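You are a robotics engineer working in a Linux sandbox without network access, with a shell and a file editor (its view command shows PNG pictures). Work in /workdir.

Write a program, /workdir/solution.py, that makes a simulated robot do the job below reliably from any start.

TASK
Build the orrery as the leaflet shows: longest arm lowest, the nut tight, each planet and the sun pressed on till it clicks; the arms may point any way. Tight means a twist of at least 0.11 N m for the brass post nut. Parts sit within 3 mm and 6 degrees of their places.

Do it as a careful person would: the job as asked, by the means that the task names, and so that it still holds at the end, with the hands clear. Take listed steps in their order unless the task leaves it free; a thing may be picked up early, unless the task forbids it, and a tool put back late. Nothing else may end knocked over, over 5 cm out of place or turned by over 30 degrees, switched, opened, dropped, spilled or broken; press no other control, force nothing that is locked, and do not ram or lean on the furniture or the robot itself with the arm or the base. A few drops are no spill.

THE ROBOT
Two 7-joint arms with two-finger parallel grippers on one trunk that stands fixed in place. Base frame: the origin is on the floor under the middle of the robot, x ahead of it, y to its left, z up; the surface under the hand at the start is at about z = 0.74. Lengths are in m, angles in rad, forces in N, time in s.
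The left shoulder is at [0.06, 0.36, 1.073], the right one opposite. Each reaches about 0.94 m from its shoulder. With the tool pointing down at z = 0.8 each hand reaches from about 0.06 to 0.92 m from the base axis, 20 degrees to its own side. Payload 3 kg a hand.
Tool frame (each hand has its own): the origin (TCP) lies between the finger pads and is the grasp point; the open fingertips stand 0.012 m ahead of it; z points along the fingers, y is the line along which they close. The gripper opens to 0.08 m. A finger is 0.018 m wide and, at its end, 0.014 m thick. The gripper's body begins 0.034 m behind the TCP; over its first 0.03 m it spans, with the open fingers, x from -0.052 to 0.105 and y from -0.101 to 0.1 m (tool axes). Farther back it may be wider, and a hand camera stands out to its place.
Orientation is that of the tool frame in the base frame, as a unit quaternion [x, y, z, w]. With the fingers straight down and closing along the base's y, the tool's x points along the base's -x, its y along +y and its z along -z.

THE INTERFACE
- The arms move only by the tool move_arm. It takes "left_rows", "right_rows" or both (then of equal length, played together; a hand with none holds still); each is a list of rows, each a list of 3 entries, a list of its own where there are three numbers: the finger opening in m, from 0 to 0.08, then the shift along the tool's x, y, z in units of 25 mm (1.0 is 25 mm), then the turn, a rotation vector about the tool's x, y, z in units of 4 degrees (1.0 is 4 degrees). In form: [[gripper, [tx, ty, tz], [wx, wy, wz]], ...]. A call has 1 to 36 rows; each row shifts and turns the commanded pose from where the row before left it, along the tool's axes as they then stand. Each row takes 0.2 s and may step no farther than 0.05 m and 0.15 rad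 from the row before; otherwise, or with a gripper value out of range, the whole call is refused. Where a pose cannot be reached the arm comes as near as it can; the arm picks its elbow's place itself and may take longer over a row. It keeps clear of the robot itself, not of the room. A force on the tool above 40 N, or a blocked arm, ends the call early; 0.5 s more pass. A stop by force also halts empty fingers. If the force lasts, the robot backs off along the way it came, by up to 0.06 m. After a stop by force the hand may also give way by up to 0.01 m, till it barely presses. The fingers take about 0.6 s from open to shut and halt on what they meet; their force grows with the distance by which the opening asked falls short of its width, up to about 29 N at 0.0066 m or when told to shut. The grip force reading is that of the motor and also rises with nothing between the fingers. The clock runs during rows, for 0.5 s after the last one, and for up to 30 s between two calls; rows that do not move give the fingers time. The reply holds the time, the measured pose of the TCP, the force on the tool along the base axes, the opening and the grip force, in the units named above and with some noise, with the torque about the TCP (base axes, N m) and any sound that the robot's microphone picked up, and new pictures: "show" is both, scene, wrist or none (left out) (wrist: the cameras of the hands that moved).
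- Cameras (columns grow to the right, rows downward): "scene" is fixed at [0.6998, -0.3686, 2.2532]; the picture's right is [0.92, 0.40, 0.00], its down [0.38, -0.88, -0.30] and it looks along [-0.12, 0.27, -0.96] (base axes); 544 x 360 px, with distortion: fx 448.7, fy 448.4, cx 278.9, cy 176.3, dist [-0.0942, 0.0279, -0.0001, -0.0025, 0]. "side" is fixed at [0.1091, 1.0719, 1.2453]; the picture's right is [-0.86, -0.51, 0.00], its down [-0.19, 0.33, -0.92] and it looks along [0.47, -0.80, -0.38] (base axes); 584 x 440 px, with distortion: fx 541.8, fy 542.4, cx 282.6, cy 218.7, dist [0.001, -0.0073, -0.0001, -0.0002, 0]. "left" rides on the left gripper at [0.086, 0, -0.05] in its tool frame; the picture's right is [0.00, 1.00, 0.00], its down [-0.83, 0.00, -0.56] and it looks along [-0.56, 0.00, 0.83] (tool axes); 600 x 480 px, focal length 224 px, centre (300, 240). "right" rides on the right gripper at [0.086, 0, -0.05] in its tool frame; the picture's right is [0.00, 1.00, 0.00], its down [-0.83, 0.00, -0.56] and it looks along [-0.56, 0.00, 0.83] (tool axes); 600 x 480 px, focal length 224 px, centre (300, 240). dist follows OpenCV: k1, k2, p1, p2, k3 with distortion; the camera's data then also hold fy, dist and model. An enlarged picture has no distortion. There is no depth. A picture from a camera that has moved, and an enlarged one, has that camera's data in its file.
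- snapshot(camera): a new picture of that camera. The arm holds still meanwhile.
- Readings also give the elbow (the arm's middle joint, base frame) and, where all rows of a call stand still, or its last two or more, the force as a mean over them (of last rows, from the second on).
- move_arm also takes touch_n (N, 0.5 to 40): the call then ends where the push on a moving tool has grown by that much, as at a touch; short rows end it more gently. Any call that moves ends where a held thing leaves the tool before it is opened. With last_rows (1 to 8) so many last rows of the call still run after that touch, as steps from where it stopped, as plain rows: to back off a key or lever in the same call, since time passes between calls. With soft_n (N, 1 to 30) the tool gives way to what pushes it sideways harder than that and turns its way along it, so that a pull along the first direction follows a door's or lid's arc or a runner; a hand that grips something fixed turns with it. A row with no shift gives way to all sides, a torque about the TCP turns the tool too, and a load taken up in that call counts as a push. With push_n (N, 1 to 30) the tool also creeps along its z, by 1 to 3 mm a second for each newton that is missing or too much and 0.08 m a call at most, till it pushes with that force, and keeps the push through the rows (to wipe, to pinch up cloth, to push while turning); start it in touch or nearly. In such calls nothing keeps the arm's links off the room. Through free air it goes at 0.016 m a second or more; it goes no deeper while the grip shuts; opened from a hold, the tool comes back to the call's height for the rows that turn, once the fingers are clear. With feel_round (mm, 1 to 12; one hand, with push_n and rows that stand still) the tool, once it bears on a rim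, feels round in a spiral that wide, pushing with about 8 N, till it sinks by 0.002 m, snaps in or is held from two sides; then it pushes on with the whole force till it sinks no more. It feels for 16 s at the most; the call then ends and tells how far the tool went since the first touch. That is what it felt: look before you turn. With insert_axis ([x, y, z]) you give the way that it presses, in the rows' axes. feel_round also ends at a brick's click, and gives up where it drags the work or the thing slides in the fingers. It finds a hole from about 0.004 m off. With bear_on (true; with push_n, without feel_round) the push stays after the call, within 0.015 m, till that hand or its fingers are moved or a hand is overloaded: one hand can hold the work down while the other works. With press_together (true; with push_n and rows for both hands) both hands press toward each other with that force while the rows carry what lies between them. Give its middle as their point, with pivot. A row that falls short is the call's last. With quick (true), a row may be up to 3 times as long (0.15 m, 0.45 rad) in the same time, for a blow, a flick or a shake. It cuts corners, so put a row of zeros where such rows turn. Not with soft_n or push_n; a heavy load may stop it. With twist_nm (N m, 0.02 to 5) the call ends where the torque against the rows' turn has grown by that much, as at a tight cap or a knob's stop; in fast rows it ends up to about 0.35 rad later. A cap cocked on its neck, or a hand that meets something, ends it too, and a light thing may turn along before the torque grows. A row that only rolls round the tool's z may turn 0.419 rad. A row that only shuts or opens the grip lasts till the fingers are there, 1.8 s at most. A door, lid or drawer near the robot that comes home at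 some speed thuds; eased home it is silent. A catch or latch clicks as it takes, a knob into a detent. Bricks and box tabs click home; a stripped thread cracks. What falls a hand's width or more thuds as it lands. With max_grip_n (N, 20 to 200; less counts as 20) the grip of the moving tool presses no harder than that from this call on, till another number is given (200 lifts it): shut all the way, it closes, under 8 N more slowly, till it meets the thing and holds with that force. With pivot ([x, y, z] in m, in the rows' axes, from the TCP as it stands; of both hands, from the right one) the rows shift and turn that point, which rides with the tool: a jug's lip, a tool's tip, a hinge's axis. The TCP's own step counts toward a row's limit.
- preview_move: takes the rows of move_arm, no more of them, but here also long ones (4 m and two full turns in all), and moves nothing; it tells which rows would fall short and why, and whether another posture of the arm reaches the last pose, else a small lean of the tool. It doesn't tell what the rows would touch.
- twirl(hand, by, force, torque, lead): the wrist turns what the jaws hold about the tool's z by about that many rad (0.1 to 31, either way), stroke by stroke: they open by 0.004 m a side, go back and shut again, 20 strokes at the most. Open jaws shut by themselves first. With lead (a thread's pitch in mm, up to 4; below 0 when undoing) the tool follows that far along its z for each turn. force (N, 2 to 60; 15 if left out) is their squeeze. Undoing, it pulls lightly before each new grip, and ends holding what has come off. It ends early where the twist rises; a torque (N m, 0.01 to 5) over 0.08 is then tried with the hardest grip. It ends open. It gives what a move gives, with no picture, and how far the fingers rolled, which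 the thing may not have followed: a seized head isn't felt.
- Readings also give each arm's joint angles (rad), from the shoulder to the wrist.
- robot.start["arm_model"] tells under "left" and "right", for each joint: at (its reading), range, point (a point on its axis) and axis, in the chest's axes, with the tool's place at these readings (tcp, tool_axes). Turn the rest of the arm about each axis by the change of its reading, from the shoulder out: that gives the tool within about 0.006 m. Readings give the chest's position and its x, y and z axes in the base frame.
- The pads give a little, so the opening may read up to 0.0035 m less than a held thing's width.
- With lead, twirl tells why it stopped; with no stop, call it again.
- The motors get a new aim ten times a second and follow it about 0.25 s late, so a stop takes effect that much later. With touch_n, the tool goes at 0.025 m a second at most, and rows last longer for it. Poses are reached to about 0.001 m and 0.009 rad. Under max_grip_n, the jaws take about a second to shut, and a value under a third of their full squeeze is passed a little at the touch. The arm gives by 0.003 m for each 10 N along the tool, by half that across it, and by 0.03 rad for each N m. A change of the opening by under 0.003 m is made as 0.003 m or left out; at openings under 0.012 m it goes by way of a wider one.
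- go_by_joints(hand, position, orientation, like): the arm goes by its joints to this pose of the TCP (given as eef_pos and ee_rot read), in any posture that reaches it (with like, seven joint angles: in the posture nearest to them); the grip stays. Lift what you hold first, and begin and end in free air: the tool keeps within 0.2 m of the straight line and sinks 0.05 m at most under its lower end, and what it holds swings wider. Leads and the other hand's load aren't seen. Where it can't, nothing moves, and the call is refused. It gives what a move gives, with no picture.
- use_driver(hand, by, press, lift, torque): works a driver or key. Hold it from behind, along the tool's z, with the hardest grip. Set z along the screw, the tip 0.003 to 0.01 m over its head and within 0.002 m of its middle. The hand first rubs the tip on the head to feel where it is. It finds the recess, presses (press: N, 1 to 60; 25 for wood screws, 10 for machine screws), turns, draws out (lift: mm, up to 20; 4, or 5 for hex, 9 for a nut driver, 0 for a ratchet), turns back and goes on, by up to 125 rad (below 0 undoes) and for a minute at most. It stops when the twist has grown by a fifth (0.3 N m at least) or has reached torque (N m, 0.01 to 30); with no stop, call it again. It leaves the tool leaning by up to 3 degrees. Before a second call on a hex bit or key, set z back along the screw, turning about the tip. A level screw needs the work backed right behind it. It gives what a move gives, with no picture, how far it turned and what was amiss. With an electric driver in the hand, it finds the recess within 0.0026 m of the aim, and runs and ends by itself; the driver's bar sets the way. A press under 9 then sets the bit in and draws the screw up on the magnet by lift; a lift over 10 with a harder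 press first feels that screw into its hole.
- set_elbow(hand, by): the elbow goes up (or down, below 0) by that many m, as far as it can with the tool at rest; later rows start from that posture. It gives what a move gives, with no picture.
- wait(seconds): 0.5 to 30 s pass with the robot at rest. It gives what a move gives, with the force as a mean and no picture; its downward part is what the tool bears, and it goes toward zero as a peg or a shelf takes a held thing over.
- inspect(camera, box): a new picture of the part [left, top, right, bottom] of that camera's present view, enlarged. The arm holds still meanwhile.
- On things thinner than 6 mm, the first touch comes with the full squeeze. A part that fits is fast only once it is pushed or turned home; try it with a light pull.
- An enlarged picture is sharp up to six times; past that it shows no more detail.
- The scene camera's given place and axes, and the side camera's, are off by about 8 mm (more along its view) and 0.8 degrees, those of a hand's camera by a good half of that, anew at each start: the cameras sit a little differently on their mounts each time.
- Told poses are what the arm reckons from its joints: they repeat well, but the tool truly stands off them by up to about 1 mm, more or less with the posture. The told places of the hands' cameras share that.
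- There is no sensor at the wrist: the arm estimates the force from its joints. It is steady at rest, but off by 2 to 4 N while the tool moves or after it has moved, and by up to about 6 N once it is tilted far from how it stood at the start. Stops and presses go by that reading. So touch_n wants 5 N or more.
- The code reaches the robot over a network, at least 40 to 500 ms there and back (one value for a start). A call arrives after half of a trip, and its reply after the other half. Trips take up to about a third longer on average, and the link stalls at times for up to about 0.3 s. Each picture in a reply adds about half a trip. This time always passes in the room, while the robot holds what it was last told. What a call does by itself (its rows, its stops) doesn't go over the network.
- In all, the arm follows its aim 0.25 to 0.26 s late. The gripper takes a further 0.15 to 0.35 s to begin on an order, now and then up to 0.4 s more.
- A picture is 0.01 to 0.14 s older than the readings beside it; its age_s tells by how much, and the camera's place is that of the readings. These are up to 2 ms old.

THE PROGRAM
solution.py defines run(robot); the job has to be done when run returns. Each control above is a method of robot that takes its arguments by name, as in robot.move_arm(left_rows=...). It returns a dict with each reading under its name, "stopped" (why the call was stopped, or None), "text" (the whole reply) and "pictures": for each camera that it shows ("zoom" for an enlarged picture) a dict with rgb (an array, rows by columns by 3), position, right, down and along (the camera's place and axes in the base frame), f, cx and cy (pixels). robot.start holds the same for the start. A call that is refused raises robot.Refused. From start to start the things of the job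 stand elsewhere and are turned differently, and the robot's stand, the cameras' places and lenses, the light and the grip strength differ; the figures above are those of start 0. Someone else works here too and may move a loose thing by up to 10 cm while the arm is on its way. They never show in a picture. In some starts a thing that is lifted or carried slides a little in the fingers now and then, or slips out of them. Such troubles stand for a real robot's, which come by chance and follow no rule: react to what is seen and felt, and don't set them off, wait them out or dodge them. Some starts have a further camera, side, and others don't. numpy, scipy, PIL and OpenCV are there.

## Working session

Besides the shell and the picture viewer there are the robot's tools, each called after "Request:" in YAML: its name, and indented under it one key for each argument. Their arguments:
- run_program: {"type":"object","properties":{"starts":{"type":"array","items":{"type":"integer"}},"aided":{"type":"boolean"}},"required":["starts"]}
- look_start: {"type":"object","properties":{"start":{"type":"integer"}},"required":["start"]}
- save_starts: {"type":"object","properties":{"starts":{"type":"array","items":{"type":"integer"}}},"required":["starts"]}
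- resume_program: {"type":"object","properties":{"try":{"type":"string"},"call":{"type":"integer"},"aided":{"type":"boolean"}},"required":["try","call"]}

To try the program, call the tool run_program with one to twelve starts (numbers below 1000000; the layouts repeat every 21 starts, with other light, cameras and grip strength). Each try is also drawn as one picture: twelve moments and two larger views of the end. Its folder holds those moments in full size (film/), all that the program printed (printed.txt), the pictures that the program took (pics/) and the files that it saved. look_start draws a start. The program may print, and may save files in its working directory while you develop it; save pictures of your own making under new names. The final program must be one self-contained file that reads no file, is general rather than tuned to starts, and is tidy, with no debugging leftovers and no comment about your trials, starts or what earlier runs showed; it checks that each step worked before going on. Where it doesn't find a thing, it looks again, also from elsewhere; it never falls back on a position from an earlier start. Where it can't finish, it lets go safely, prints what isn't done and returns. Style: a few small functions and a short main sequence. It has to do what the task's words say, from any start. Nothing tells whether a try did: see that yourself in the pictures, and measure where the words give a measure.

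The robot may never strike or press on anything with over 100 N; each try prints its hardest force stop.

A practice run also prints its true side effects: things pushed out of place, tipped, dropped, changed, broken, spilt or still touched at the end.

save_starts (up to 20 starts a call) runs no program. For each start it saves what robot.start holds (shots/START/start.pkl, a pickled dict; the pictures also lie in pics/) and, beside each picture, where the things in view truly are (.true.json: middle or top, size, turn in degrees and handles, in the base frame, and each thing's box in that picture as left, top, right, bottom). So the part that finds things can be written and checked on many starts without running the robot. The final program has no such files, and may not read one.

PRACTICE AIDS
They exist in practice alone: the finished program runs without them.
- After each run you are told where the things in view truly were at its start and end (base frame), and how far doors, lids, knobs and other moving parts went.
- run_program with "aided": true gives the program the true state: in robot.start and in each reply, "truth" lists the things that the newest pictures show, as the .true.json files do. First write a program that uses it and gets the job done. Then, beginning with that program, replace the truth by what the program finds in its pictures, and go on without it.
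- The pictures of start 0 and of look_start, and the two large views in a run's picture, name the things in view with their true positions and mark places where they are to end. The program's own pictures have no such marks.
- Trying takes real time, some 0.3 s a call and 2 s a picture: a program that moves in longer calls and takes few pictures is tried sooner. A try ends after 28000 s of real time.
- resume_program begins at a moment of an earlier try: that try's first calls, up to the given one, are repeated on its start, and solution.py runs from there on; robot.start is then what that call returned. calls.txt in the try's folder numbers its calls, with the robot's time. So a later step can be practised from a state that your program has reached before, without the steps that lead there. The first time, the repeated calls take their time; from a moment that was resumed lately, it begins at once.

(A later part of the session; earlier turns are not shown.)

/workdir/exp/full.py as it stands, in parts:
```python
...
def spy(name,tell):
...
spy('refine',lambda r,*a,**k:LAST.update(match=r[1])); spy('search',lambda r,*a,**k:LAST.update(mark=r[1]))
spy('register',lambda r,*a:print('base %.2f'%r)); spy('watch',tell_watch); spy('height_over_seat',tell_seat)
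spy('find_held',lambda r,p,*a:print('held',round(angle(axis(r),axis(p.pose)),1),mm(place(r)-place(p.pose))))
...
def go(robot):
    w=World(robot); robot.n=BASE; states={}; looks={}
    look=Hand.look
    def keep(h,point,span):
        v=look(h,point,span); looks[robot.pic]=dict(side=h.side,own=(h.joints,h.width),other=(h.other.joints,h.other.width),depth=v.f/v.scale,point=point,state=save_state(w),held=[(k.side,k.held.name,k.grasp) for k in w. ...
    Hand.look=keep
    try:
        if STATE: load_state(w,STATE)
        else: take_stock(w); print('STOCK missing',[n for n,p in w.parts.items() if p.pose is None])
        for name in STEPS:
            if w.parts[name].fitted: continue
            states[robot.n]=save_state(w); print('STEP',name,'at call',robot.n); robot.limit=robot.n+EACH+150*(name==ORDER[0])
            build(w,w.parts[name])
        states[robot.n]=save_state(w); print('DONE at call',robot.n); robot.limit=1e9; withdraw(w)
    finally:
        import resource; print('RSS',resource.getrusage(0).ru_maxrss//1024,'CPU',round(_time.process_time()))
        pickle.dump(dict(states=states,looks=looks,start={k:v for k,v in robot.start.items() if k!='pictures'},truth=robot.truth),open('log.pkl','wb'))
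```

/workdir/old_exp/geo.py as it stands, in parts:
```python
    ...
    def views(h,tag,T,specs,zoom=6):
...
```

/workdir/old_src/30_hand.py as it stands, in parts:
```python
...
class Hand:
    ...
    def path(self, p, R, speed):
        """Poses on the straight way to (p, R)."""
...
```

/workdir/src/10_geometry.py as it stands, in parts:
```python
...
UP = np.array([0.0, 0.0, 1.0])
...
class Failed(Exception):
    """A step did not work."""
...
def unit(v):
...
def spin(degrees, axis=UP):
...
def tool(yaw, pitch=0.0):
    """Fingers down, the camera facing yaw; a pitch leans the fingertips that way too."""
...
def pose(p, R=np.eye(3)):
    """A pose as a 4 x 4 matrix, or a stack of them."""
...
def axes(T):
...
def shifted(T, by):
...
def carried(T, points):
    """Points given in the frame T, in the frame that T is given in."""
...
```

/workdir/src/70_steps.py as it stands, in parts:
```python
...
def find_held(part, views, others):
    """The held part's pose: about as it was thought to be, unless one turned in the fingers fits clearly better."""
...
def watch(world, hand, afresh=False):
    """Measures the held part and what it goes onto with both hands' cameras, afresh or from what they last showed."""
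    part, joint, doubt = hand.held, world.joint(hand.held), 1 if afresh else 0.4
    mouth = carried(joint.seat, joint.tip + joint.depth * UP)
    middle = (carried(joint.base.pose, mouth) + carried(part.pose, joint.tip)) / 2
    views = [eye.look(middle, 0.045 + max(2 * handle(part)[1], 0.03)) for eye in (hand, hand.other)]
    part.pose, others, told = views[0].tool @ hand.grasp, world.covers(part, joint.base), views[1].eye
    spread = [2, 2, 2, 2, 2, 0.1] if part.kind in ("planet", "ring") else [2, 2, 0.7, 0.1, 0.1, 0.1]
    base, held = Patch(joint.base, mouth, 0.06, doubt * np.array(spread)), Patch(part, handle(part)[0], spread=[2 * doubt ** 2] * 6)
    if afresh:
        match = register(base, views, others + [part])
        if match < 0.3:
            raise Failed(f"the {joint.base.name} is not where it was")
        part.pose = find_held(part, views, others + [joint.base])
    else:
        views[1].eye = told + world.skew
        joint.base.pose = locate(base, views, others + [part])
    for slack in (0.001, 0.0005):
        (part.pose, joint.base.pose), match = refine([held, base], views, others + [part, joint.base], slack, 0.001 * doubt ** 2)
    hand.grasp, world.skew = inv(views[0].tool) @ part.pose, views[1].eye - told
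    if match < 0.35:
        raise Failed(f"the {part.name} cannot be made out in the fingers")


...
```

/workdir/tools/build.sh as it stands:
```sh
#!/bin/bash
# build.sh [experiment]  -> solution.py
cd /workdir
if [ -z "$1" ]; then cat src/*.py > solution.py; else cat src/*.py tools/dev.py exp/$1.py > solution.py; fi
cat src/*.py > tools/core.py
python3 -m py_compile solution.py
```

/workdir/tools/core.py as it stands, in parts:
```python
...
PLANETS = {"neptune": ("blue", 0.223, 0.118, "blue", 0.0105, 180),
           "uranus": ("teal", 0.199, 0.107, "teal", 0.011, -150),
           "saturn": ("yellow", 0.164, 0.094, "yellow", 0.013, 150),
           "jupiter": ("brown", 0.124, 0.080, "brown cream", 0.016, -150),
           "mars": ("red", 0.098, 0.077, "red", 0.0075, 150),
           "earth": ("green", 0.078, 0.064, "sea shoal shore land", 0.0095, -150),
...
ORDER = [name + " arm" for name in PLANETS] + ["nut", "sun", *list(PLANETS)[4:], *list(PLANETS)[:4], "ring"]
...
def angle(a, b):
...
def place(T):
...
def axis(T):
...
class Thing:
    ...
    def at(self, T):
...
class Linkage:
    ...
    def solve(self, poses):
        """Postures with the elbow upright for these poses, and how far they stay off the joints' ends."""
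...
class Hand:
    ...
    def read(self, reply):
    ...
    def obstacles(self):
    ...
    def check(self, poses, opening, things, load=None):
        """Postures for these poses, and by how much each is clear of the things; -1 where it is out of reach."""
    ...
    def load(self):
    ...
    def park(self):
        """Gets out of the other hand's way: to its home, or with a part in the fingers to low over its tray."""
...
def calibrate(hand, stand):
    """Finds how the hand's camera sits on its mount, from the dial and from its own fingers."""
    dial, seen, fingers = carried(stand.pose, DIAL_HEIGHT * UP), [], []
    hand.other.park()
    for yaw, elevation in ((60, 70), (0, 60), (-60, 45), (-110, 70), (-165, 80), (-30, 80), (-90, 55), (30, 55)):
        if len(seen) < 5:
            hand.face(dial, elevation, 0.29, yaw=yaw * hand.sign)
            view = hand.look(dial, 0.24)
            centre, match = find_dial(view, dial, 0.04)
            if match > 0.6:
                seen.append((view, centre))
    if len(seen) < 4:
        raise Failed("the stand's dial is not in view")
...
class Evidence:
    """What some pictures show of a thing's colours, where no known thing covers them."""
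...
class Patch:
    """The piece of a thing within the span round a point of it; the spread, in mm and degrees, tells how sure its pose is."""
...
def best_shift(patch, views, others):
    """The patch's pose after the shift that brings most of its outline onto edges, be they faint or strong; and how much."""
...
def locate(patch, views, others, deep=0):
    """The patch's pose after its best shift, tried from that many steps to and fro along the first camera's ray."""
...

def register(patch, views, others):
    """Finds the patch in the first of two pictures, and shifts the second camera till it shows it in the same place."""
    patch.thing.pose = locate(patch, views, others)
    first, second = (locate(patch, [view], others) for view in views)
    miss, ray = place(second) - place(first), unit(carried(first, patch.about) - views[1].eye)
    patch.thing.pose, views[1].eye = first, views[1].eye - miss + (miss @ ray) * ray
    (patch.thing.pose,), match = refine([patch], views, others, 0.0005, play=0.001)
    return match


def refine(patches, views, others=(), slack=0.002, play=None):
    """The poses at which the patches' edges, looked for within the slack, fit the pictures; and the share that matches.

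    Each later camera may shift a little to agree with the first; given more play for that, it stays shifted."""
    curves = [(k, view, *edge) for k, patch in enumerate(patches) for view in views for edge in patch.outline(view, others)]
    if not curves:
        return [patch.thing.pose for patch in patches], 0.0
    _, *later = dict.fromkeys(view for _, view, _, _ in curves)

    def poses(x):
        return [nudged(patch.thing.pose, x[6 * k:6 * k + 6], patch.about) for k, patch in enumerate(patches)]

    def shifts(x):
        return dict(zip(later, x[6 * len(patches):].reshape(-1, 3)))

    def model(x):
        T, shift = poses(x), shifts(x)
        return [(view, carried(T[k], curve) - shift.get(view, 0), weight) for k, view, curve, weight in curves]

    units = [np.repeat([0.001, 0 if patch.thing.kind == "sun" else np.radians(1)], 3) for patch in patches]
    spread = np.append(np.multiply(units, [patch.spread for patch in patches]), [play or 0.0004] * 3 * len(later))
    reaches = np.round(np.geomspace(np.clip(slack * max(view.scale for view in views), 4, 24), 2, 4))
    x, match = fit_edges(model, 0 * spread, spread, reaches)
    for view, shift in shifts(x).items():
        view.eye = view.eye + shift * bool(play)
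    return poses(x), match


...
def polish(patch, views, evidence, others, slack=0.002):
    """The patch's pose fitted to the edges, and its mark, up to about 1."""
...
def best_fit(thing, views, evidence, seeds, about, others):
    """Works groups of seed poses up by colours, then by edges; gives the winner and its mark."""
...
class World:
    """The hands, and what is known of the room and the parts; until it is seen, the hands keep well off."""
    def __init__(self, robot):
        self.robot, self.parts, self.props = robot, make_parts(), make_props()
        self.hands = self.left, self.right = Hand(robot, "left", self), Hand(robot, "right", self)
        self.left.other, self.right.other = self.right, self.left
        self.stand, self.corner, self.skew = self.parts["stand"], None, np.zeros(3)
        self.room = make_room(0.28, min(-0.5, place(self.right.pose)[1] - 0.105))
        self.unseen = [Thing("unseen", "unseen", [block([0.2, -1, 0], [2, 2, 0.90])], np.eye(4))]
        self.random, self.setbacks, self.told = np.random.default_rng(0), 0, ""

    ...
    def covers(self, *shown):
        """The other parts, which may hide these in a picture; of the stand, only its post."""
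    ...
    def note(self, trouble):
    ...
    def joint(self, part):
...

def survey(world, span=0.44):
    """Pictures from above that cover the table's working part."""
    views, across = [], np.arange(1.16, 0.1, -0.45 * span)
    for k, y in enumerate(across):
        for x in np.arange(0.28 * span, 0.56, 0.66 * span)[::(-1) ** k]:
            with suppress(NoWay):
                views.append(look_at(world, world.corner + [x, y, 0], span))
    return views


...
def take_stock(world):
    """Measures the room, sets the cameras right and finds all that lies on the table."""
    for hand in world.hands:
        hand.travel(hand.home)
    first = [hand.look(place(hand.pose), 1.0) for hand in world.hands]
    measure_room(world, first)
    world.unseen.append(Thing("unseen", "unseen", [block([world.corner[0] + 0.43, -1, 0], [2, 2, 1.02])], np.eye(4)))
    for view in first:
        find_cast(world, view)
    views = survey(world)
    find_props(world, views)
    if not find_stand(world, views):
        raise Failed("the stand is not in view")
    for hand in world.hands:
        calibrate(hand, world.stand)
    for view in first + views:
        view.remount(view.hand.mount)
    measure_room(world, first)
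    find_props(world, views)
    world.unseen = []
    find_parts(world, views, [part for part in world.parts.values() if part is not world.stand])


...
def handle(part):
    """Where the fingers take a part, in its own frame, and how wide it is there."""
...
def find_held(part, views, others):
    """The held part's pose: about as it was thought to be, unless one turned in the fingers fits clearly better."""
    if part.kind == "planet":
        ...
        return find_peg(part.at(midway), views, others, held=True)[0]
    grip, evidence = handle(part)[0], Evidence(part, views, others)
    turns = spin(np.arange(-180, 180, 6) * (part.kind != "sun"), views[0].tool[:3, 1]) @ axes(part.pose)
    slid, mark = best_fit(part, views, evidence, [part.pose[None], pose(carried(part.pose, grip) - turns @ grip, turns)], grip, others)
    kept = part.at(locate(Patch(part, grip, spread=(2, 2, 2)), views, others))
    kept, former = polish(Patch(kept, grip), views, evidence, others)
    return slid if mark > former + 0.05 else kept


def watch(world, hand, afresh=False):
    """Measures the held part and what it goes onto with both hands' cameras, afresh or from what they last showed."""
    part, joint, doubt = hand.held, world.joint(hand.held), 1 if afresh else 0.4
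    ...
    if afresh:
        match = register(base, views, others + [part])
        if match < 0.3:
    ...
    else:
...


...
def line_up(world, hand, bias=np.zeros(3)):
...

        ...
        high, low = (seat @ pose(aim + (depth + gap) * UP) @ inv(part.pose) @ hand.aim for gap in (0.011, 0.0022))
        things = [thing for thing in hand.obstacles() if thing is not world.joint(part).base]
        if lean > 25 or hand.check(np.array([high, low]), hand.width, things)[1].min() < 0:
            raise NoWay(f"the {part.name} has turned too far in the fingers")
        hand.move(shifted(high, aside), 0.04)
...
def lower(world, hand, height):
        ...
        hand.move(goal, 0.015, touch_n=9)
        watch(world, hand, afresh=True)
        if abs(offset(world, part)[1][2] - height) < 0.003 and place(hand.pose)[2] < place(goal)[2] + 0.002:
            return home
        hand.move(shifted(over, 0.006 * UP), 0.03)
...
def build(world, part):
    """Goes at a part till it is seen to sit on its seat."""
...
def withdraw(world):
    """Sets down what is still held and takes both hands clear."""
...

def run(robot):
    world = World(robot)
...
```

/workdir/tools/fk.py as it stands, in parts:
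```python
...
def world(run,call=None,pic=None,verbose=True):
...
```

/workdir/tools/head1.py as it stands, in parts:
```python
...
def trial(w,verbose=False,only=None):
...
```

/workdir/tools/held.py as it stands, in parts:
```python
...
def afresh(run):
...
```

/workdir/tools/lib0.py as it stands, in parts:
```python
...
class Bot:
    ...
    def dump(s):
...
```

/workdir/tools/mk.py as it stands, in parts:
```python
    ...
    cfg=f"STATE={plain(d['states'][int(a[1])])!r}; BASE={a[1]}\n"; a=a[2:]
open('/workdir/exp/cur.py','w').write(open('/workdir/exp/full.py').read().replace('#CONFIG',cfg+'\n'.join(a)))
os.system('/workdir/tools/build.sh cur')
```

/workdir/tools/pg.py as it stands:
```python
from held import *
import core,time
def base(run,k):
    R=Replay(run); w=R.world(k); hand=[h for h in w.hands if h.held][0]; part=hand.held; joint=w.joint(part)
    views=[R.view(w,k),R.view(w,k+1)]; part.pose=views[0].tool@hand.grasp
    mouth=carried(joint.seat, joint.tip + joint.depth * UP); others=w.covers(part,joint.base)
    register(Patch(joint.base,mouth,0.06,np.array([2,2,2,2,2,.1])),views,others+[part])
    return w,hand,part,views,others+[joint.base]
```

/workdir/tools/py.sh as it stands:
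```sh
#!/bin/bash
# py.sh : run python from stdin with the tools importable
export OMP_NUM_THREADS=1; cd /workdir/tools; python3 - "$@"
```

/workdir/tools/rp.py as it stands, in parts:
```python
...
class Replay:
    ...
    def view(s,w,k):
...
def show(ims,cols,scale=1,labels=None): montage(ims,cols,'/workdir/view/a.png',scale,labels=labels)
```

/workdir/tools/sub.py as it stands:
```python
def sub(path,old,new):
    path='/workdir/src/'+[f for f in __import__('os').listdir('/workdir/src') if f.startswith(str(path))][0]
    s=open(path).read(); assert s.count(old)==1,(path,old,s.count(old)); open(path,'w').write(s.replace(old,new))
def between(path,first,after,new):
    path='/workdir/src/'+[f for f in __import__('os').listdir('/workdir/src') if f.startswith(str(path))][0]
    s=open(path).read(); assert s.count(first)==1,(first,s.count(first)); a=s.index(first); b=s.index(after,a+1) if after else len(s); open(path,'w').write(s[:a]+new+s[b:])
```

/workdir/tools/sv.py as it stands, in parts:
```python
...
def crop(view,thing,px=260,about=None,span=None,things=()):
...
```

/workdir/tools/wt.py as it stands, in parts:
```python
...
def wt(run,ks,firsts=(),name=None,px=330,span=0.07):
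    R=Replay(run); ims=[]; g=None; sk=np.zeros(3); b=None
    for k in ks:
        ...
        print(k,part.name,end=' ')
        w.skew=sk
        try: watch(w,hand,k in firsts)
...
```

View /workdir/view/a.png

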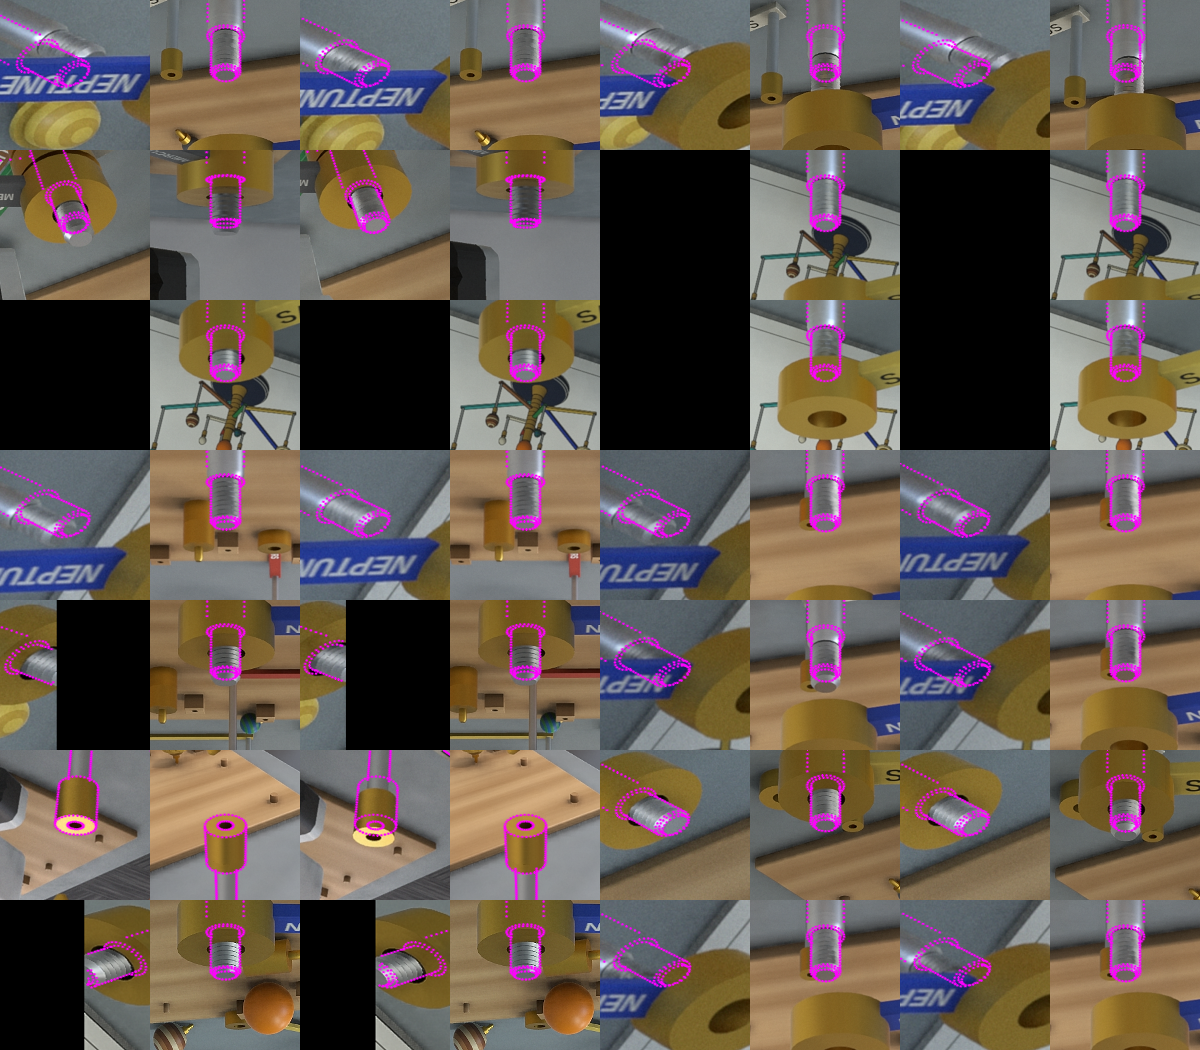

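```bash
cd /workdir && tools/py.sh <<'E'
from sub import *
between(45,'def register(','def refine(','''def register(patch, views, others, former):
    """Finds the patch in each of two pictures and shifts the second camera till they agree; gives the share that matches.

    It is looked for where both pictures show it best, where it was last seen and at a former pose."""
    told, fits = views[1].eye, []
    for start in (locate(patch, views, others), patch.thing.pose, former):
        views[1].eye, trial = told, replace(patch, thing=patch.thing.at(start))
        found = [locate(trial, [view], others) for view in views]
        first, second = (carried(T, patch.about) for T in found)
        rays = unit(np.array([first - views[0].eye, told - second]))
        along = np.linalg.solve(rays @ rays.T + np.diag([0.1, 0]), rays @ (second - first))
        trial.thing.pose, views[1].eye = shifted(found[0], along[0] * rays[0]), told + first - second + along @ rays
        (T,), match = refine([trial], views, others, 0.0005, play=0.001)
        fits.append((match - 10 * norm(views[1].eye - told), match, T, views[1].eye))
    _, match, patch.thing.pose, views[1].eye = max(fits, key=lambda fit: fit[0])
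    return match


''')
sub(70,'match = register(base, views, others + [part])','match = register(base, views, others + [part], world.anchor)')
sub(70,'''    try:
        watch(world, hand, afresh=True)
        if hold is not None:''','''    try:
        world.anchor = joint.base.pose
        watch(world, hand, afresh=True)
        if hold is not None:''')
sub(50,'self.stand, self.corner, self.skew = self.parts["stand"], None, np.zeros(3)','self.stand, self.corner, self.anchor, self.skew = self.parts["stand"], None, None, np.zeros(3)')
between(70,'    grip, evidence = handle(part)[0]','    kept = part.at','''    grip, evidence = handle(part)[0], Evidence(part, views, others)
    swings = [spin(np.arange(-180, 180, 6) * (part.kind != "sun"), views[0].tool[:3, 1])]
    swings += [spin(np.arange(-15, 15, 0.7), part.pose[:3, 1])] * (part.kind == "arm")
    seeds = [pose(carried(part.pose, grip) - R @ axes(part.pose) @ grip, R @ axes(part.pose)) for R in swings]
    slid, mark = best_fit(part, views, evidence, [part.pose[None], *seeds], grip, others)
''')
E
tools/build.sh; sed -i 's/        w.skew=sk/        w.skew=sk; an=joint.base.pose if an is None else an; w.anchor=an/; s/ims=\[\]; g=None;/ims=[]; an=None; g=None;/' tools/wt.py; sed -i 's/views,others+\[part\])$/views,others+[part],joint.base.pose)/' tools/pg.py; tools/py.sh <<'E'
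from wt import *
a=wt('55_6',[35,37,39,47,49,51],[35,49,51],px=200,span=0.08)
b=wt('55_25',[31,33,35,39,45,47],[31,39,45,47],px=200,span=0.08)
show(a+b,6)
E
```

```text
35 neptune arm     miss [ 0.89 -3.33 22.16] 0.5 eye [ 0.1 -1.8 -3.2] grasp [ 2.7 -1.7  0.8] 0.6 2.4s
37 neptune arm     miss [ 3.53 -4.57  5.09] 0.5 eye [ 0.1 -2.1 -3.4] grasp [ 0.  -0.   0.2] 0.1 0.2s
39 neptune arm     miss [ 2.24 -5.07  5.55] 0.8 eye [ 0.4 -2.2 -3.2] grasp [-0.   0.2  0.3] 0.1 0.2s
47 neptune arm     miss [ 1.96 -3.99  5.28] 0.9 eye [ 0.4 -2.4 -3.6] grasp [ 0.  -0.1  0.3] 0.1 0.2s
49 neptune arm FAIL the stand is not where it was
    miss [  0.82  -0.87 -16.72] 0.8 eye [0.5 0.3 0.4] grasp [0. 0. 0.] 0.0 0.3s
51 neptune arm     miss [-1.32 -1.82 17.74] 2.4 eye [ 1.3 -0.8 -0.7] grasp [ 0.3  4.1 -8.4] 2.9 2.3s
31 neptune arm     miss [ 0.52 -6.9  20.62] 0.6 eye [ 1.2 -0.9 -2.3] grasp [ 4.7 -0.1  2.7] 0.7 2.4s
33 neptune arm     miss [4.4  3.36 3.21] 0.7 eye [ 1.1 -1.  -2.4] grasp [-0.1  0.2  0.2] 0.1 0.2s
35 neptune arm     miss [3.8  3.46 3.65] 0.7 eye [ 1.1 -1.1 -2.4] grasp [ 0. -0.  0.] 0.0 0.2s
39 neptune arm     miss [ 3.52  1.98 12.15] 0.5 eye [ 0.5 -1.3 -1.8] grasp [ 2.  -0.1 -1.5] 0.3 2.5s
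45 neptune arm     miss [3.28 4.41 7.27] 0.5 eye [ 0.4 -1.2 -1.8] grasp [ 2.5 -0.  -0.5] 0.4 2.5s
47 neptune arm     miss [-0.02  4.66  0.27] 0.8 eye [ 0.2 -1.5 -1.8] grasp [ 0.1 -0.4  0.1] 0.1 2.4s
```

View /workdir/view/a.png

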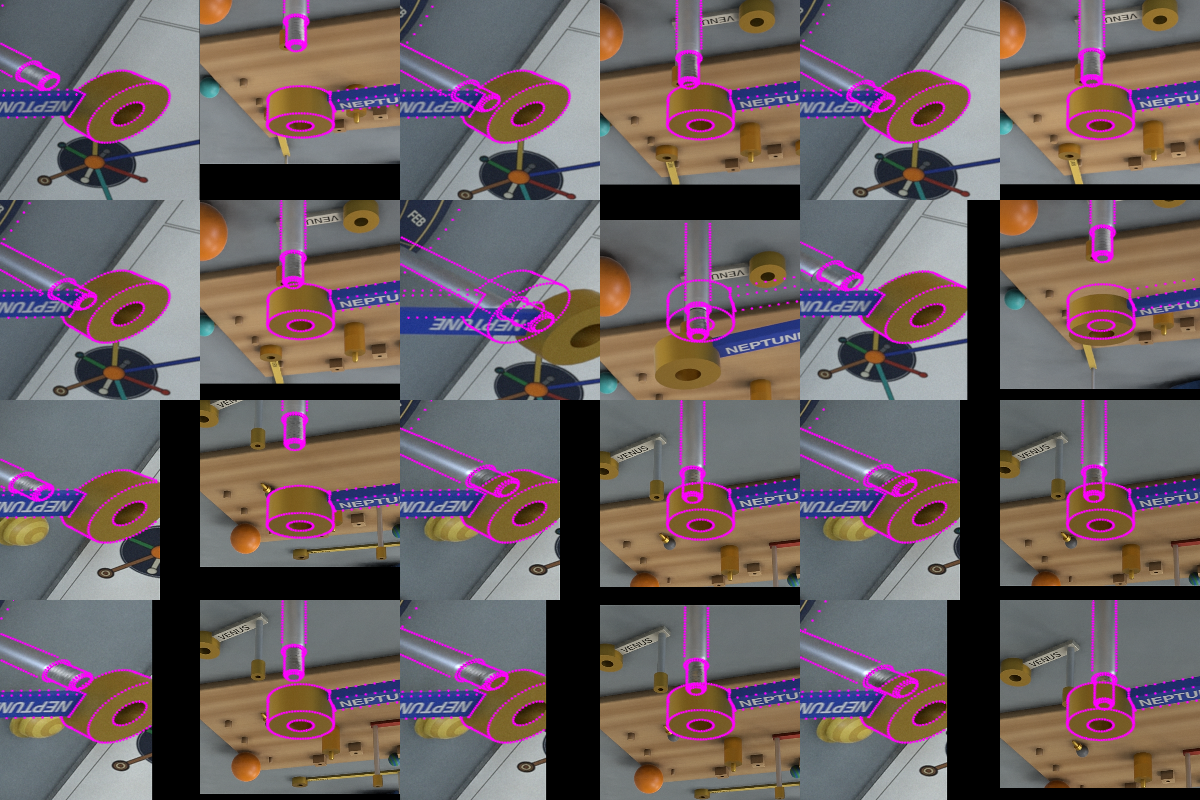

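```bash
cd /workdir && tools/py.sh <<'E'
from sub import *
between(70,'    slid, mark = best_fit(part, views, evidence, [part.pose[None], *seeds]','def watch(','''    fits = []
    for T, bonus in ((part.pose, 0.05), (best_fit(part, views, evidence, [part.pose[None], *seeds], grip, others)[0], 0)):
        T = locate(Patch(part.at(T), np.zeros(3), spread=(2, 2, 2)), views, others, 2)
        T, mark = polish(Patch(part.at(T), grip), views, evidence, others, 0.001)
        fits.append((mark + bonus, T))
    return max(fits, key=lambda fit: fit[0])[1]


''')
sub(70,'''        things = [thing for thing in hand.obstacles() if thing is not world.joint(part).base]
        if lean > 25 or hand.check(np.array([high, low]), hand.width, things)[1].min() < 0:
''','''        things = [thing for thing in hand.obstacles() if thing is not world.joint(part).base]
        if lean > 25 or hand.check(np.array([high, low]), hand.width, things)[1].min() < -0.002:
''')
E
tools/build.sh; cat > /tmp/wa.py <<'E'
import sys; sys.path.insert(0,'/workdir/tools')
from pg import *
import core,pickle,io,contextlib
out=[]
for run,k,name,old in [a for a in afresh(55) if a[2] not in PLANETS][int(sys.argv[1])::2]:
    R=Replay(run); w=R.world(k); hand=[h for h in w.hands if h.held][0]; part=hand.held; joint=w.joint(part)
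    views=[R.view(w,k),R.view(w,k+1)]; R.pose(w,k); hand.pose=hand.aim=views[0].tool; g0=hand.grasp; part.pose=hand.pose@g0
    hand.look=lambda *a:views[0]; hand.other.look=lambda *a:views[1]; w.anchor=joint.base.pose; t=time.time()
    try: watch(w,hand,True); ok=''
    except Failed as e: ok=str(e)
    _,m=refine([Patch(part,np.zeros(3))],views,w.covers(part)+[part],0.0005)
    sc=[best_shift(Patch(part,np.zeros(3),spread=(.1,.1,.1)),[v],w.covers(part))[1] for v in views]
    out.append((run,k,name,old,m,sc,ok,angle(axis(g0),axis(hand.grasp)),1000*norm(place(g0)-place(hand.grasp)),1000*norm(w.skew),time.time()-t,[crop(v,part,150,about=joint.tip,span=0.06,things=[joint.base]) for v in views]))
pickle.dump(out,open(f'/tmp/wa{sys.argv[1]}.pkl','wb'))
E
cd tools; export OMP_NUM_THREADS=1; time (python3 /tmp/wa.py 0 & python3 /tmp/wa.py 1; wait); python3 - <<'E'
import pickle,numpy as np
from rp import *
o=pickle.load(open('/tmp/wa0.pkl','rb'))+pickle.load(open('/tmp/wa1.pkl','rb'))
o.sort(key=lambda r:min(r[5]))
print(len(o),np.percentile([r[4] for r in o],[0,2,5,10,50]),np.mean([r[10] for r in o]),[(r[0],r[1],r[6]) for r in o if r[6]])
for r in o[:28]: print(r[0],r[1],r[2],r[3],'%.2f'%r[4],np.round(r[5],2),'turn %.1f moved %.1f skew %.1f'%r[7:10])
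show([im for r in o[:28] for im in r[11]],8)
E
```

```text
205 [0.441  0.4731 0.5201 0.6009 0.7923] 2.8762094323228045 []
55_6 69 neptune arm 0.46 0.47 [0.76 0.18] turn 5.0 moved 22.9 skew 3.2
55_6 59 neptune arm 0.5 0.49 [0.76 0.2 ] turn 4.5 moved 18.8 skew 2.7
55_6 51 neptune arm 0.47 0.47 [0.75 0.21] turn 2.8 moved 11.7 skew 1.8
55_6 80 neptune arm 0.45 0.44 [0.75 0.21] turn 1.1 moved 1.9 skew 2.4
55_6 86 neptune arm None 0.44 [0.69 0.23] turn 4.2 moved 18.1 skew 2.2
55_25 39 neptune arm 0.44 0.50 [0.77 0.24] turn 4.8 moved 16.2 skew 1.1
55_6 45 neptune arm 0.49 0.52 [0.8  0.26] turn 0.3 moved 0.4 skew 1.9
55_22 95 mars arm 0.69 0.49 [0.75 0.27] turn 0.3 moved 0.4 skew 2.0
55_9 99 mars arm 0.75 0.48 [0.77 0.27] turn 0.2 moved 0.7 skew 1.2
55_5 110 mars arm 0.61 0.56 [0.76 0.28] turn 0.8 moved 0.8 skew 0.6
55_25 76 neptune arm 0.55 0.55 [0.76 0.28] turn 0.1 moved 0.4 skew 1.6
55_5 84 saturn arm 0.55 0.54 [0.73 0.28] turn 0.3 moved 1.3 skew 1.6
55_5 144 venus arm 0.47 0.47 [0.71 0.28] turn 1.0 moved 0.9 skew 0.9
55_25 102 saturn arm 0.7 0.59 [0.76 0.29] turn 0.1 moved 0.4 skew 2.9
55_5 136 venus arm 0.73 0.50 [0.67 0.33] turn 0.8 moved 1.3 skew 0.7
55_6 49 neptune arm 0.48 0.54 [0.34 0.72] turn 3.8 moved 21.7 skew 1.2
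55_5 106 mars arm 0.56 0.61 [0.78 0.37] turn 0.6 moved 1.0 skew 1.3
55_5 50 neptune arm 0.6 0.61 [0.8  0.37] turn 1.8 moved 5.5 skew 1.2
55_22 65 saturn arm 0.73 0.62 [0.74 0.38] turn 0.5 moved 0.8 skew 1.7
55_25 64 neptune arm 0.68 0.52 [0.75 0.39] turn 0.9 moved 3.3 skew 0.6
55_12 125 venus arm 0.62 0.60 [0.77 0.39] turn 2.4 moved 3.4 skew 2.6
55_6 57 neptune arm 0.38 0.54 [0.41 0.73] turn 4.3 moved 21.6 skew 1.3
55_8 90 earth arm 0.73 0.76 [0.74 0.45] turn 0.5 moved 0.5 skew 2.0
55_6 67 neptune arm 0.5 0.58 [0.46 0.72] turn 4.5 moved 23.3 skew 1.3
55_25 37 neptune arm 0.59 0.67 [0.48 0.79] turn 3.9 moved 19.1 skew 1.3
55_6 75 neptune arm 0.5 0.66 [0.49 0.72] turn 5.0 moved 25.3 skew 1.7
55_9 129 venus arm 0.64 0.55 [0.68 0.54] turn 2.6 moved 0.7 skew 2.5
55_5 178 nut 0.72 0.69 [0.78 0.55] turn 0.1 moved 0.1 skew 2.3
real	5m4.627s
user	10m1.091s
sys	0m1.560s
```

View /workdir/view/a.png

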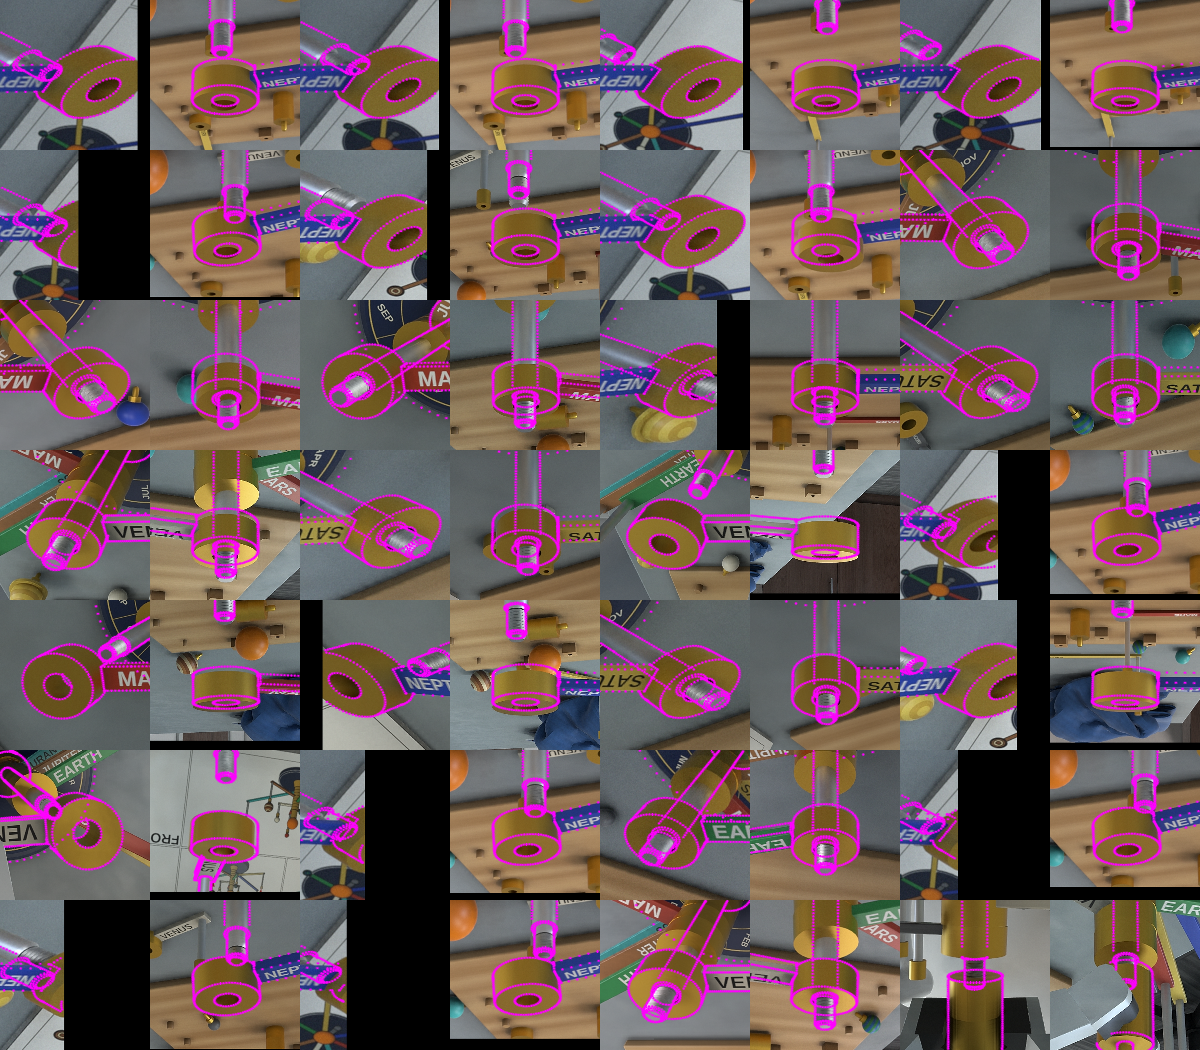

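```bash
cd /workdir && cp src/70_steps.py /tmp/70_before_hubfirst.py && tools/py.sh <<'E'
from sub import *
between(70,'    spread = [2, 2, 2, 2, 2, 0.1] if part.kind','    hand.grasp, world.skew','''    spread = [2, 2, 2, 2, 2, 0.1] if part.kind in ("planet", "ring") else [2, 2, 1.5, 0.1, 0.1, 0.1]
    base, held = Patch(joint.base, mouth, 0.06, doubt * np.array(spread)), Patch(part, handle(part)[0], spread=[2 * doubt ** 2] * 6)
    if not afresh:
        views[1].eye = told + world.skew
        joint.base.pose = locate(base, views, others + [part])
    elif find_both(world, part, base, views, others) < 0.3:
        raise Failed(f"the {joint.base.name} is not where it was")
    for slack in (0.001, 0.0005):
        (part.pose, joint.base.pose), match = refine([held, base], views, others + [part, joint.base], slack, 0.001 * doubt ** 2)
''')
sub(70,'def watch(','''def find_both(world, part, base, views, others):
    """Finds the held part and what it goes onto, making the cameras agree on the clearer one; gives the latter's match."""
    if base.thing is not world.stand:
        match = register(base, views, others + [part], world.anchor)
        part.pose = find_held(part, views, others + [base.thing])
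        return match
    part.pose = find_held(part, views, others + [base.thing])
    register(Patch(part, np.zeros(3), 0.05, (2, 2, 2, 0.5, 0.5, 0.5)), views, others + [base.thing], part.pose)
    base.thing.pose = locate(replace(base, thing=base.thing.at(world.anchor)), views, others + [part], 1)
    return refine([base], views, others + [part], 0.0005)[1]


def watch(''')
E
tools/build.sh; cp /tmp/wa0.pkl /tmp/wb0.pkl; cp /tmp/wa1.pkl /tmp/wb1.pkl; python3 - <<'E'
s=open('/tmp/wa.py').read()
s=s.replace("for run,k,name,old in [a for a in afresh(55) if a[2] not in PLANETS][int(sys.argv[1])::2]:","O=sorted(pickle.load(open('/tmp/wb0.pkl','rb'))+pickle.load(open('/tmp/wb1.pkl','rb')),key=lambda r:min(r[5]))\nfor run,k,name,old in [r[:4] for r in O[:28]+O[28::4]][int(sys.argv[1])::2]:")
s=s.replace("    out.append(","    mouth=carried(joint.seat, joint.tip + joint.depth * UP); sc+=[best_shift(Patch(joint.base,mouth,0.06,spread=(.1,.1,.1)),[v],w.covers(joint.base))[1] for v in views]\n    out.append(")
open('/tmp/wa.py','w').write(s)
E
cd tools; export OMP_NUM_THREADS=1; time (python3 /tmp/wa.py 0 & python3 /tmp/wa.py 1; wait); python3 - <<'E'
import pickle,numpy as np
from rp import *
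o=pickle.load(open('/tmp/wa0.pkl','rb'))+pickle.load(open('/tmp/wa1.pkl','rb'))
o.sort(key=lambda r:min(r[5]))
print(len(o),np.percentile([r[4] for r in o],[0,2,5,10,50]),np.mean([r[10] for r in o]),[(r[0],r[1],r[6]) for r in o if r[6]])
for r in o[:28]: print(r[0],r[1],r[2],r[3],'%.2f'%r[4],np.round(r[5],2),'turn %.1f moved %.1f skew %.1f'%r[7:10])
show([im for r in o[:28] for im in r[11]],8)
E
```

```text
73 [0.6609 0.6831 0.7097 0.7404 0.7997] 3.194555102962337 []
55_6 86 neptune arm None 0.72 [0.68 0.72 0.3  0.53] turn 4.1 moved 17.7 skew 3.4
55_25 55 neptune arm 0.5 0.83 [0.76 0.77 0.44 0.32] turn 2.4 moved 5.0 skew 3.7
55_6 49 neptune arm 0.48 0.76 [0.76 0.71 0.34 0.47] turn 3.9 moved 17.4 skew 5.4
55_6 45 neptune arm 0.49 0.81 [0.8  0.72 0.34 0.56] turn 0.6 moved 0.9 skew 5.8
55_6 67 neptune arm 0.5 0.71 [0.68 0.71 0.34 0.48] turn 4.8 moved 21.8 skew 3.1
55_6 57 neptune arm 0.38 0.72 [0.68 0.72 0.34 0.52] turn 4.6 moved 19.7 skew 3.5
55_6 75 neptune arm 0.5 0.71 [0.67 0.72 0.35 0.54] turn 5.0 moved 21.6 skew 3.5
55_7 140 mercury arm 0.71 0.77 [0.78 0.73 0.57 0.35] turn 0.3 moved 0.2 skew 1.8
55_6 80 neptune arm 0.45 0.78 [0.77 0.76 0.35 0.59] turn 1.4 moved 3.0 skew 5.4
55_6 97 neptune arm 0.3 0.76 [0.69 0.75 0.35 0.57] turn 3.8 moved 16.7 skew 3.5
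55_6 69 neptune arm 0.46 0.78 [0.78 0.7  0.36 0.59] turn 4.5 moved 23.8 skew 6.3
55_6 59 neptune arm 0.5 0.79 [0.78 0.72 0.39 0.55] turn 4.4 moved 19.7 skew 6.2
55_6 51 neptune arm 0.47 0.78 [0.77 0.76 0.4  0.58] turn 1.8 moved 12.8 skew 5.7
55_25 39 neptune arm 0.44 0.80 [0.77 0.73 0.41 0.43] turn 4.5 moved 16.5 skew 3.2
55_25 43 neptune arm 0.6 0.75 [0.7  0.79 0.47 0.43] turn 4.5 moved 19.4 skew 2.0
55_0 31 neptune arm 0.7 0.80 [0.8  0.72 0.43 0.62] turn 0.5 moved 3.2 skew 1.6
55_25 83 uranus arm 0.73 0.85 [0.8  0.75 0.43 0.54] turn 3.2 moved 18.3 skew 0.8
55_25 37 neptune arm 0.59 0.79 [0.72 0.78 0.45 0.44] turn 3.9 moved 16.7 skew 1.9
55_7 134 mercury arm 0.74 0.79 [0.71 0.8  0.53 0.44] turn 0.5 moved 1.5 skew 3.4
55_25 64 neptune arm 0.68 0.83 [0.76 0.78 0.45 0.56] turn 0.3 moved 2.7 skew 2.9
55_25 31 neptune arm 0.52 0.78 [0.78 0.73 0.46 0.54] turn 0.7 moved 5.4 skew 3.2
55_25 102 saturn arm 0.7 0.78 [0.76 0.64 0.58 0.46] turn 0.5 moved 0.8 skew 3.6
55_9 48 uranus arm 0.78 0.91 [0.81 0.81 0.48 0.59] turn 0.5 moved 2.2 skew 0.9
55_5 178 nut 0.72 0.86 [0.78 0.78 0.61 0.48] turn 0.1 moved 0.1 skew 1.2
55_24 57 saturn arm 0.69 0.76 [0.74 0.65 0.48 0.56] turn 0.5 moved 1.3 skew 1.0
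55_12 56 uranus arm 0.73 0.83 [0.76 0.76 0.59 0.49] turn 0.2 moved 0.5 skew 1.8
55_25 76 neptune arm 0.55 0.81 [0.76 0.7  0.51 0.49] turn 0.4 moved 0.4 skew 2.7
55_0 73 saturn arm 0.74 0.80 [0.75 0.68 0.6  0.51] turn 0.3 moved 0.8 skew 1.3
real	2m3.614s
user	3m57.420s
sys	0m0.619s
```

View /workdir/view/a.png

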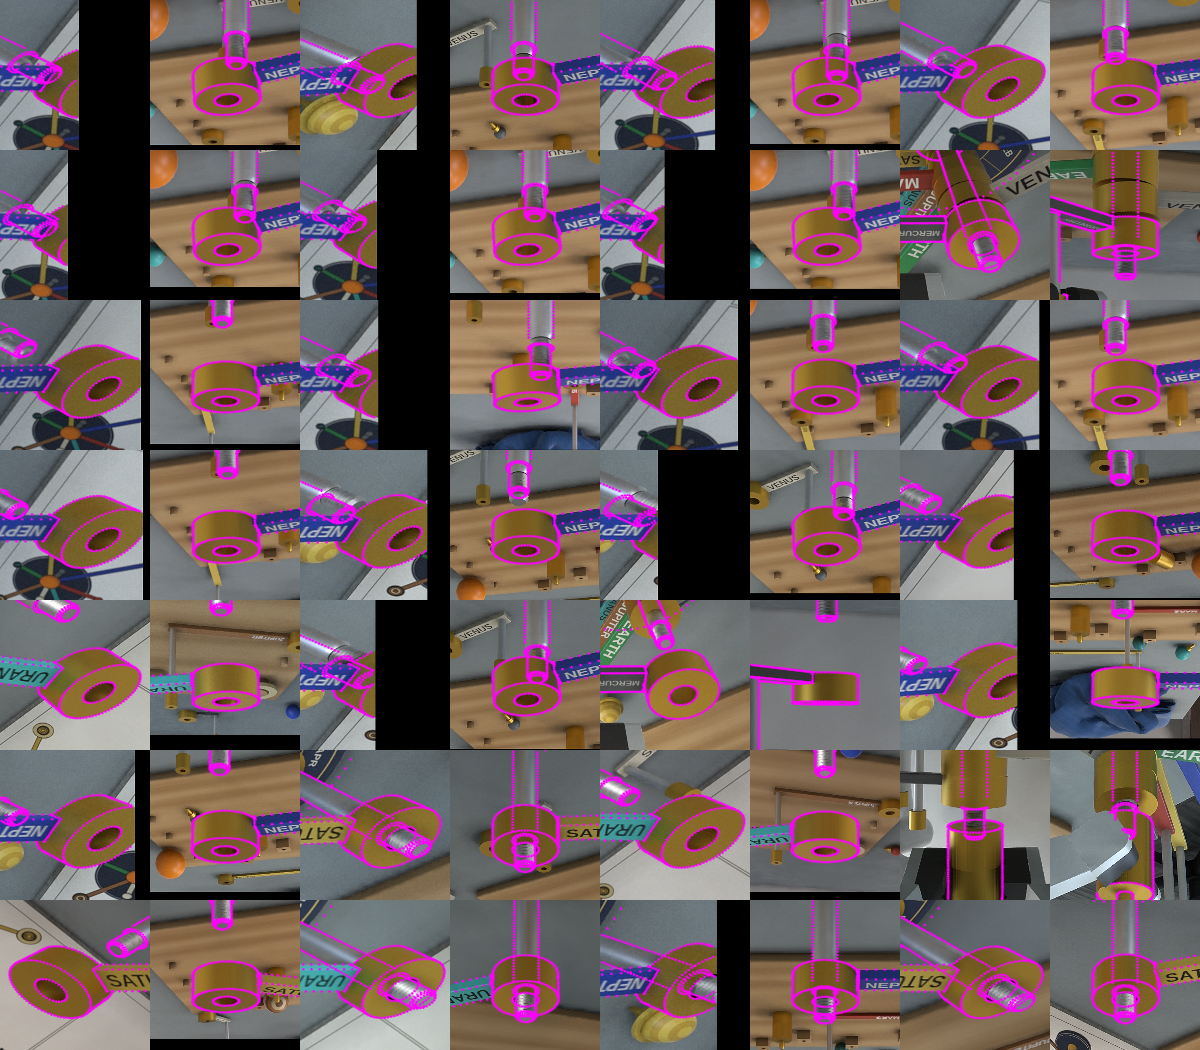

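```bash
cd /workdir; tools/py.sh <<'E'
from sub import *
sub(70,'else [2, 2, 1.5, 0.1, 0.1, 0.1]','else [2.5, 2.5, 1.8, 0.1, 0.1, 0.1]')
sub(40,'''    hand.other.park()
    for yaw, elevation in ((60''','''    hand.mount = np.zeros(6)
    hand.other.park()
    for yaw, elevation in ((60''')
sub(50,'''    views = survey(world)
    find_props''','''    views = survey(world, 0.44 - 0.06 * world.setbacks)
    find_props''')
sub(50,'def survey(world, span=0.44):','def survey(world, span):')
between(90,'def run(robot):',None,'''def prepare(world):
    """Takes stock, from other viewpoints again where something was not seen."""
    for _ in range(2):
        try:
            return take_stock(world)
        except Failed as trouble:
            world.note(trouble)
    take_stock(world)


def run(robot):
    world = World(robot)
    try:
        prepare(world)
        for name in ORDER:
            build(world, world.parts[name])
        print("The orrery is built.")
    except Exception as trouble:
        print(f"Stopped: {trouble}. Not done: {', '.join(name for name in ORDER if not world.parts[name].fitted)}.")
    withdraw(world)
''')
s=open('/workdir/exp/full.py').read()
s=s.replace("else: take_stock(w);","else: prepare(w);").replace("spy('register',lambda r,*a:print('base %.2f'%r))","spy('find_both',lambda r,*a:print('base %.2f'%r))")
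open('/workdir/exp/full.py','w').write(s)
E
python3 tools/mk.py; cat tools/fk.py tools/fake.py | head -70; tools/py.sh <<'E'
from pg import *
import core
L=afresh(55); seen=set()
for run,k,name,old in L:
    if run=='55_5' and name in ('sun','ring','nut','mars','saturn') and name not in seen:
        seen.add(name); wt(run,[k,k+2],[k])
E
```

```text
"""offline world from a saved state with the Fake robot: w=world('49_1',925)"""
from fake import *
import glob
def world(run,call=None,pic=None,verbose=True):
    r,_,s=run.partition('_'); d=pickle.load(open(glob.glob(f'/workdir/runs/{int(r):03d}_start{s}')[0]+'/log.pkl','rb'))
    st=d['states'][call] if call else d['looks'][pic or max(d['looks'])]['state']
    w=World(Fake(int(s)%21,verbose))
    for n,(T,f) in st['parts'].items(): w.parts[n].pose=None if T is None else np.array(T); w.parts[n].fitted=f
    for p,T in zip(w.props,st['props']): p.pose=None if T is None else np.array(T)
    w.corner=np.array(st['corner']); w.room=make_room(*w.corner[:2]); w.unseen=[]; w.d=d
    for h in w.hands: put(h,h.home)
    return w
def put(h,T,width=None):
    q=h.linkage.solve(T[None])[0][0]; v=h.robot.verbose; h.robot.verbose=False
    if width is not None: h.robot.state[h.side+'_gripper_width']=width
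    h.read(h.robot.go_by_joints(h.side,place(T).tolist(),Rotation.from_matrix(axes(T)).as_quat().tolist(),q.tolist())); h.aim=h.pose; h.robot.verbose=v
"""A stand-in robot that only moves (no physics, no pictures), for trying the planner offline."""
import sys,pickle,time,json; sys.path.insert(0,'/workdir/tools')
from core import *
np.set_printoptions(precision=3,suppress=True,linewidth=170)
class Fake:
    class Refused(Exception): pass
    def __init__(s,n,verbose=False):
        s.start=pickle.load(open(f'/workdir/shots/{n}/start.pkl','rb')); s.state={k:v for k,v in s.start.items() if k!='pictures'}; s.verbose=verbose; s.n=0
        s.link={k:Linkage(s.start,k) for k in ('left','right')}
    def go_by_joints(s,hand,position,orientation,like):
        s.n+=1; s.state.update({hand+'_eef_pos':position,hand+'_ee_rot':orientation,hand+'_joint angles':like,'stopped':None,'text':''})
        R=Rotation.from_quat(orientation).as_matrix()
        if s.verbose: print('  ',hand,np.array(position),f"y{heading(np.cross(R[:, 1], UP)):.0f} p{np.degrees(np.arctan2(-R[2, 0], -R[2, 2])):.0f}",np.round(like,1))
        return dict(s.state)
164 nut     miss [ 0.32  0.49 21.22] 0.4 eye [-0.7  0.5 -1.6] grasp [-1.   0.   1.5] 0.5 1.8s
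166 nut     miss [-0.88 -0.41  2.06] 0.5 eye [-0.4  0.6 -1.5] grasp [ 0.1  0.1 -0.2] 0.6 0.2s
191 sun     miss [-0.77  0.03 22.17] 0.2 eye [ 0.4 -0.  -1. ] grasp [-2.2 -0.1  1.3] 0.0 0.8s
193 sun     miss [0.76 0.64 2.07] 0.2 eye [ 0.4 -0.2 -1. ] grasp [ 0.2  0.1 -0.1] 0.0 0.2s
203 mars     miss [ 0.25 -4.51 21.7 ] 4.4 eye [ 0.6 -0.2  1.8] grasp [-1.7  0.   3.4] 4.8 3.1s
205 mars     miss [-0.45  0.56  1.52] 0.7 eye [ 0.8 -0.1  1.9] grasp [ 0.1  0.  -0. ] 0.4 0.2s
342 saturn     miss [-4.22 -0.64  9.87] 1.9 eye [3.6 1.3 1.5] grasp [0.5 0.1 4.9] 0.9 4.3s
344 saturn     miss [0.18 0.05 2.26] 0.3 eye [3.3 1.3 2. ] grasp [-0.1 -0.   0.1] 0.1 0.3s
369 ring     miss [-0.14  0.03 20.48] 0.7 eye [-1.4 -0.6  0.8] grasp [-1.   0.1  1.3] 0.3 1.5s
371 ring     miss [-0.11  0.25  2.28] 1.1 eye [-1.4 -0.4  0.5] grasp [ 0.2 -0.  -0.1] 0.1 0.3s
```

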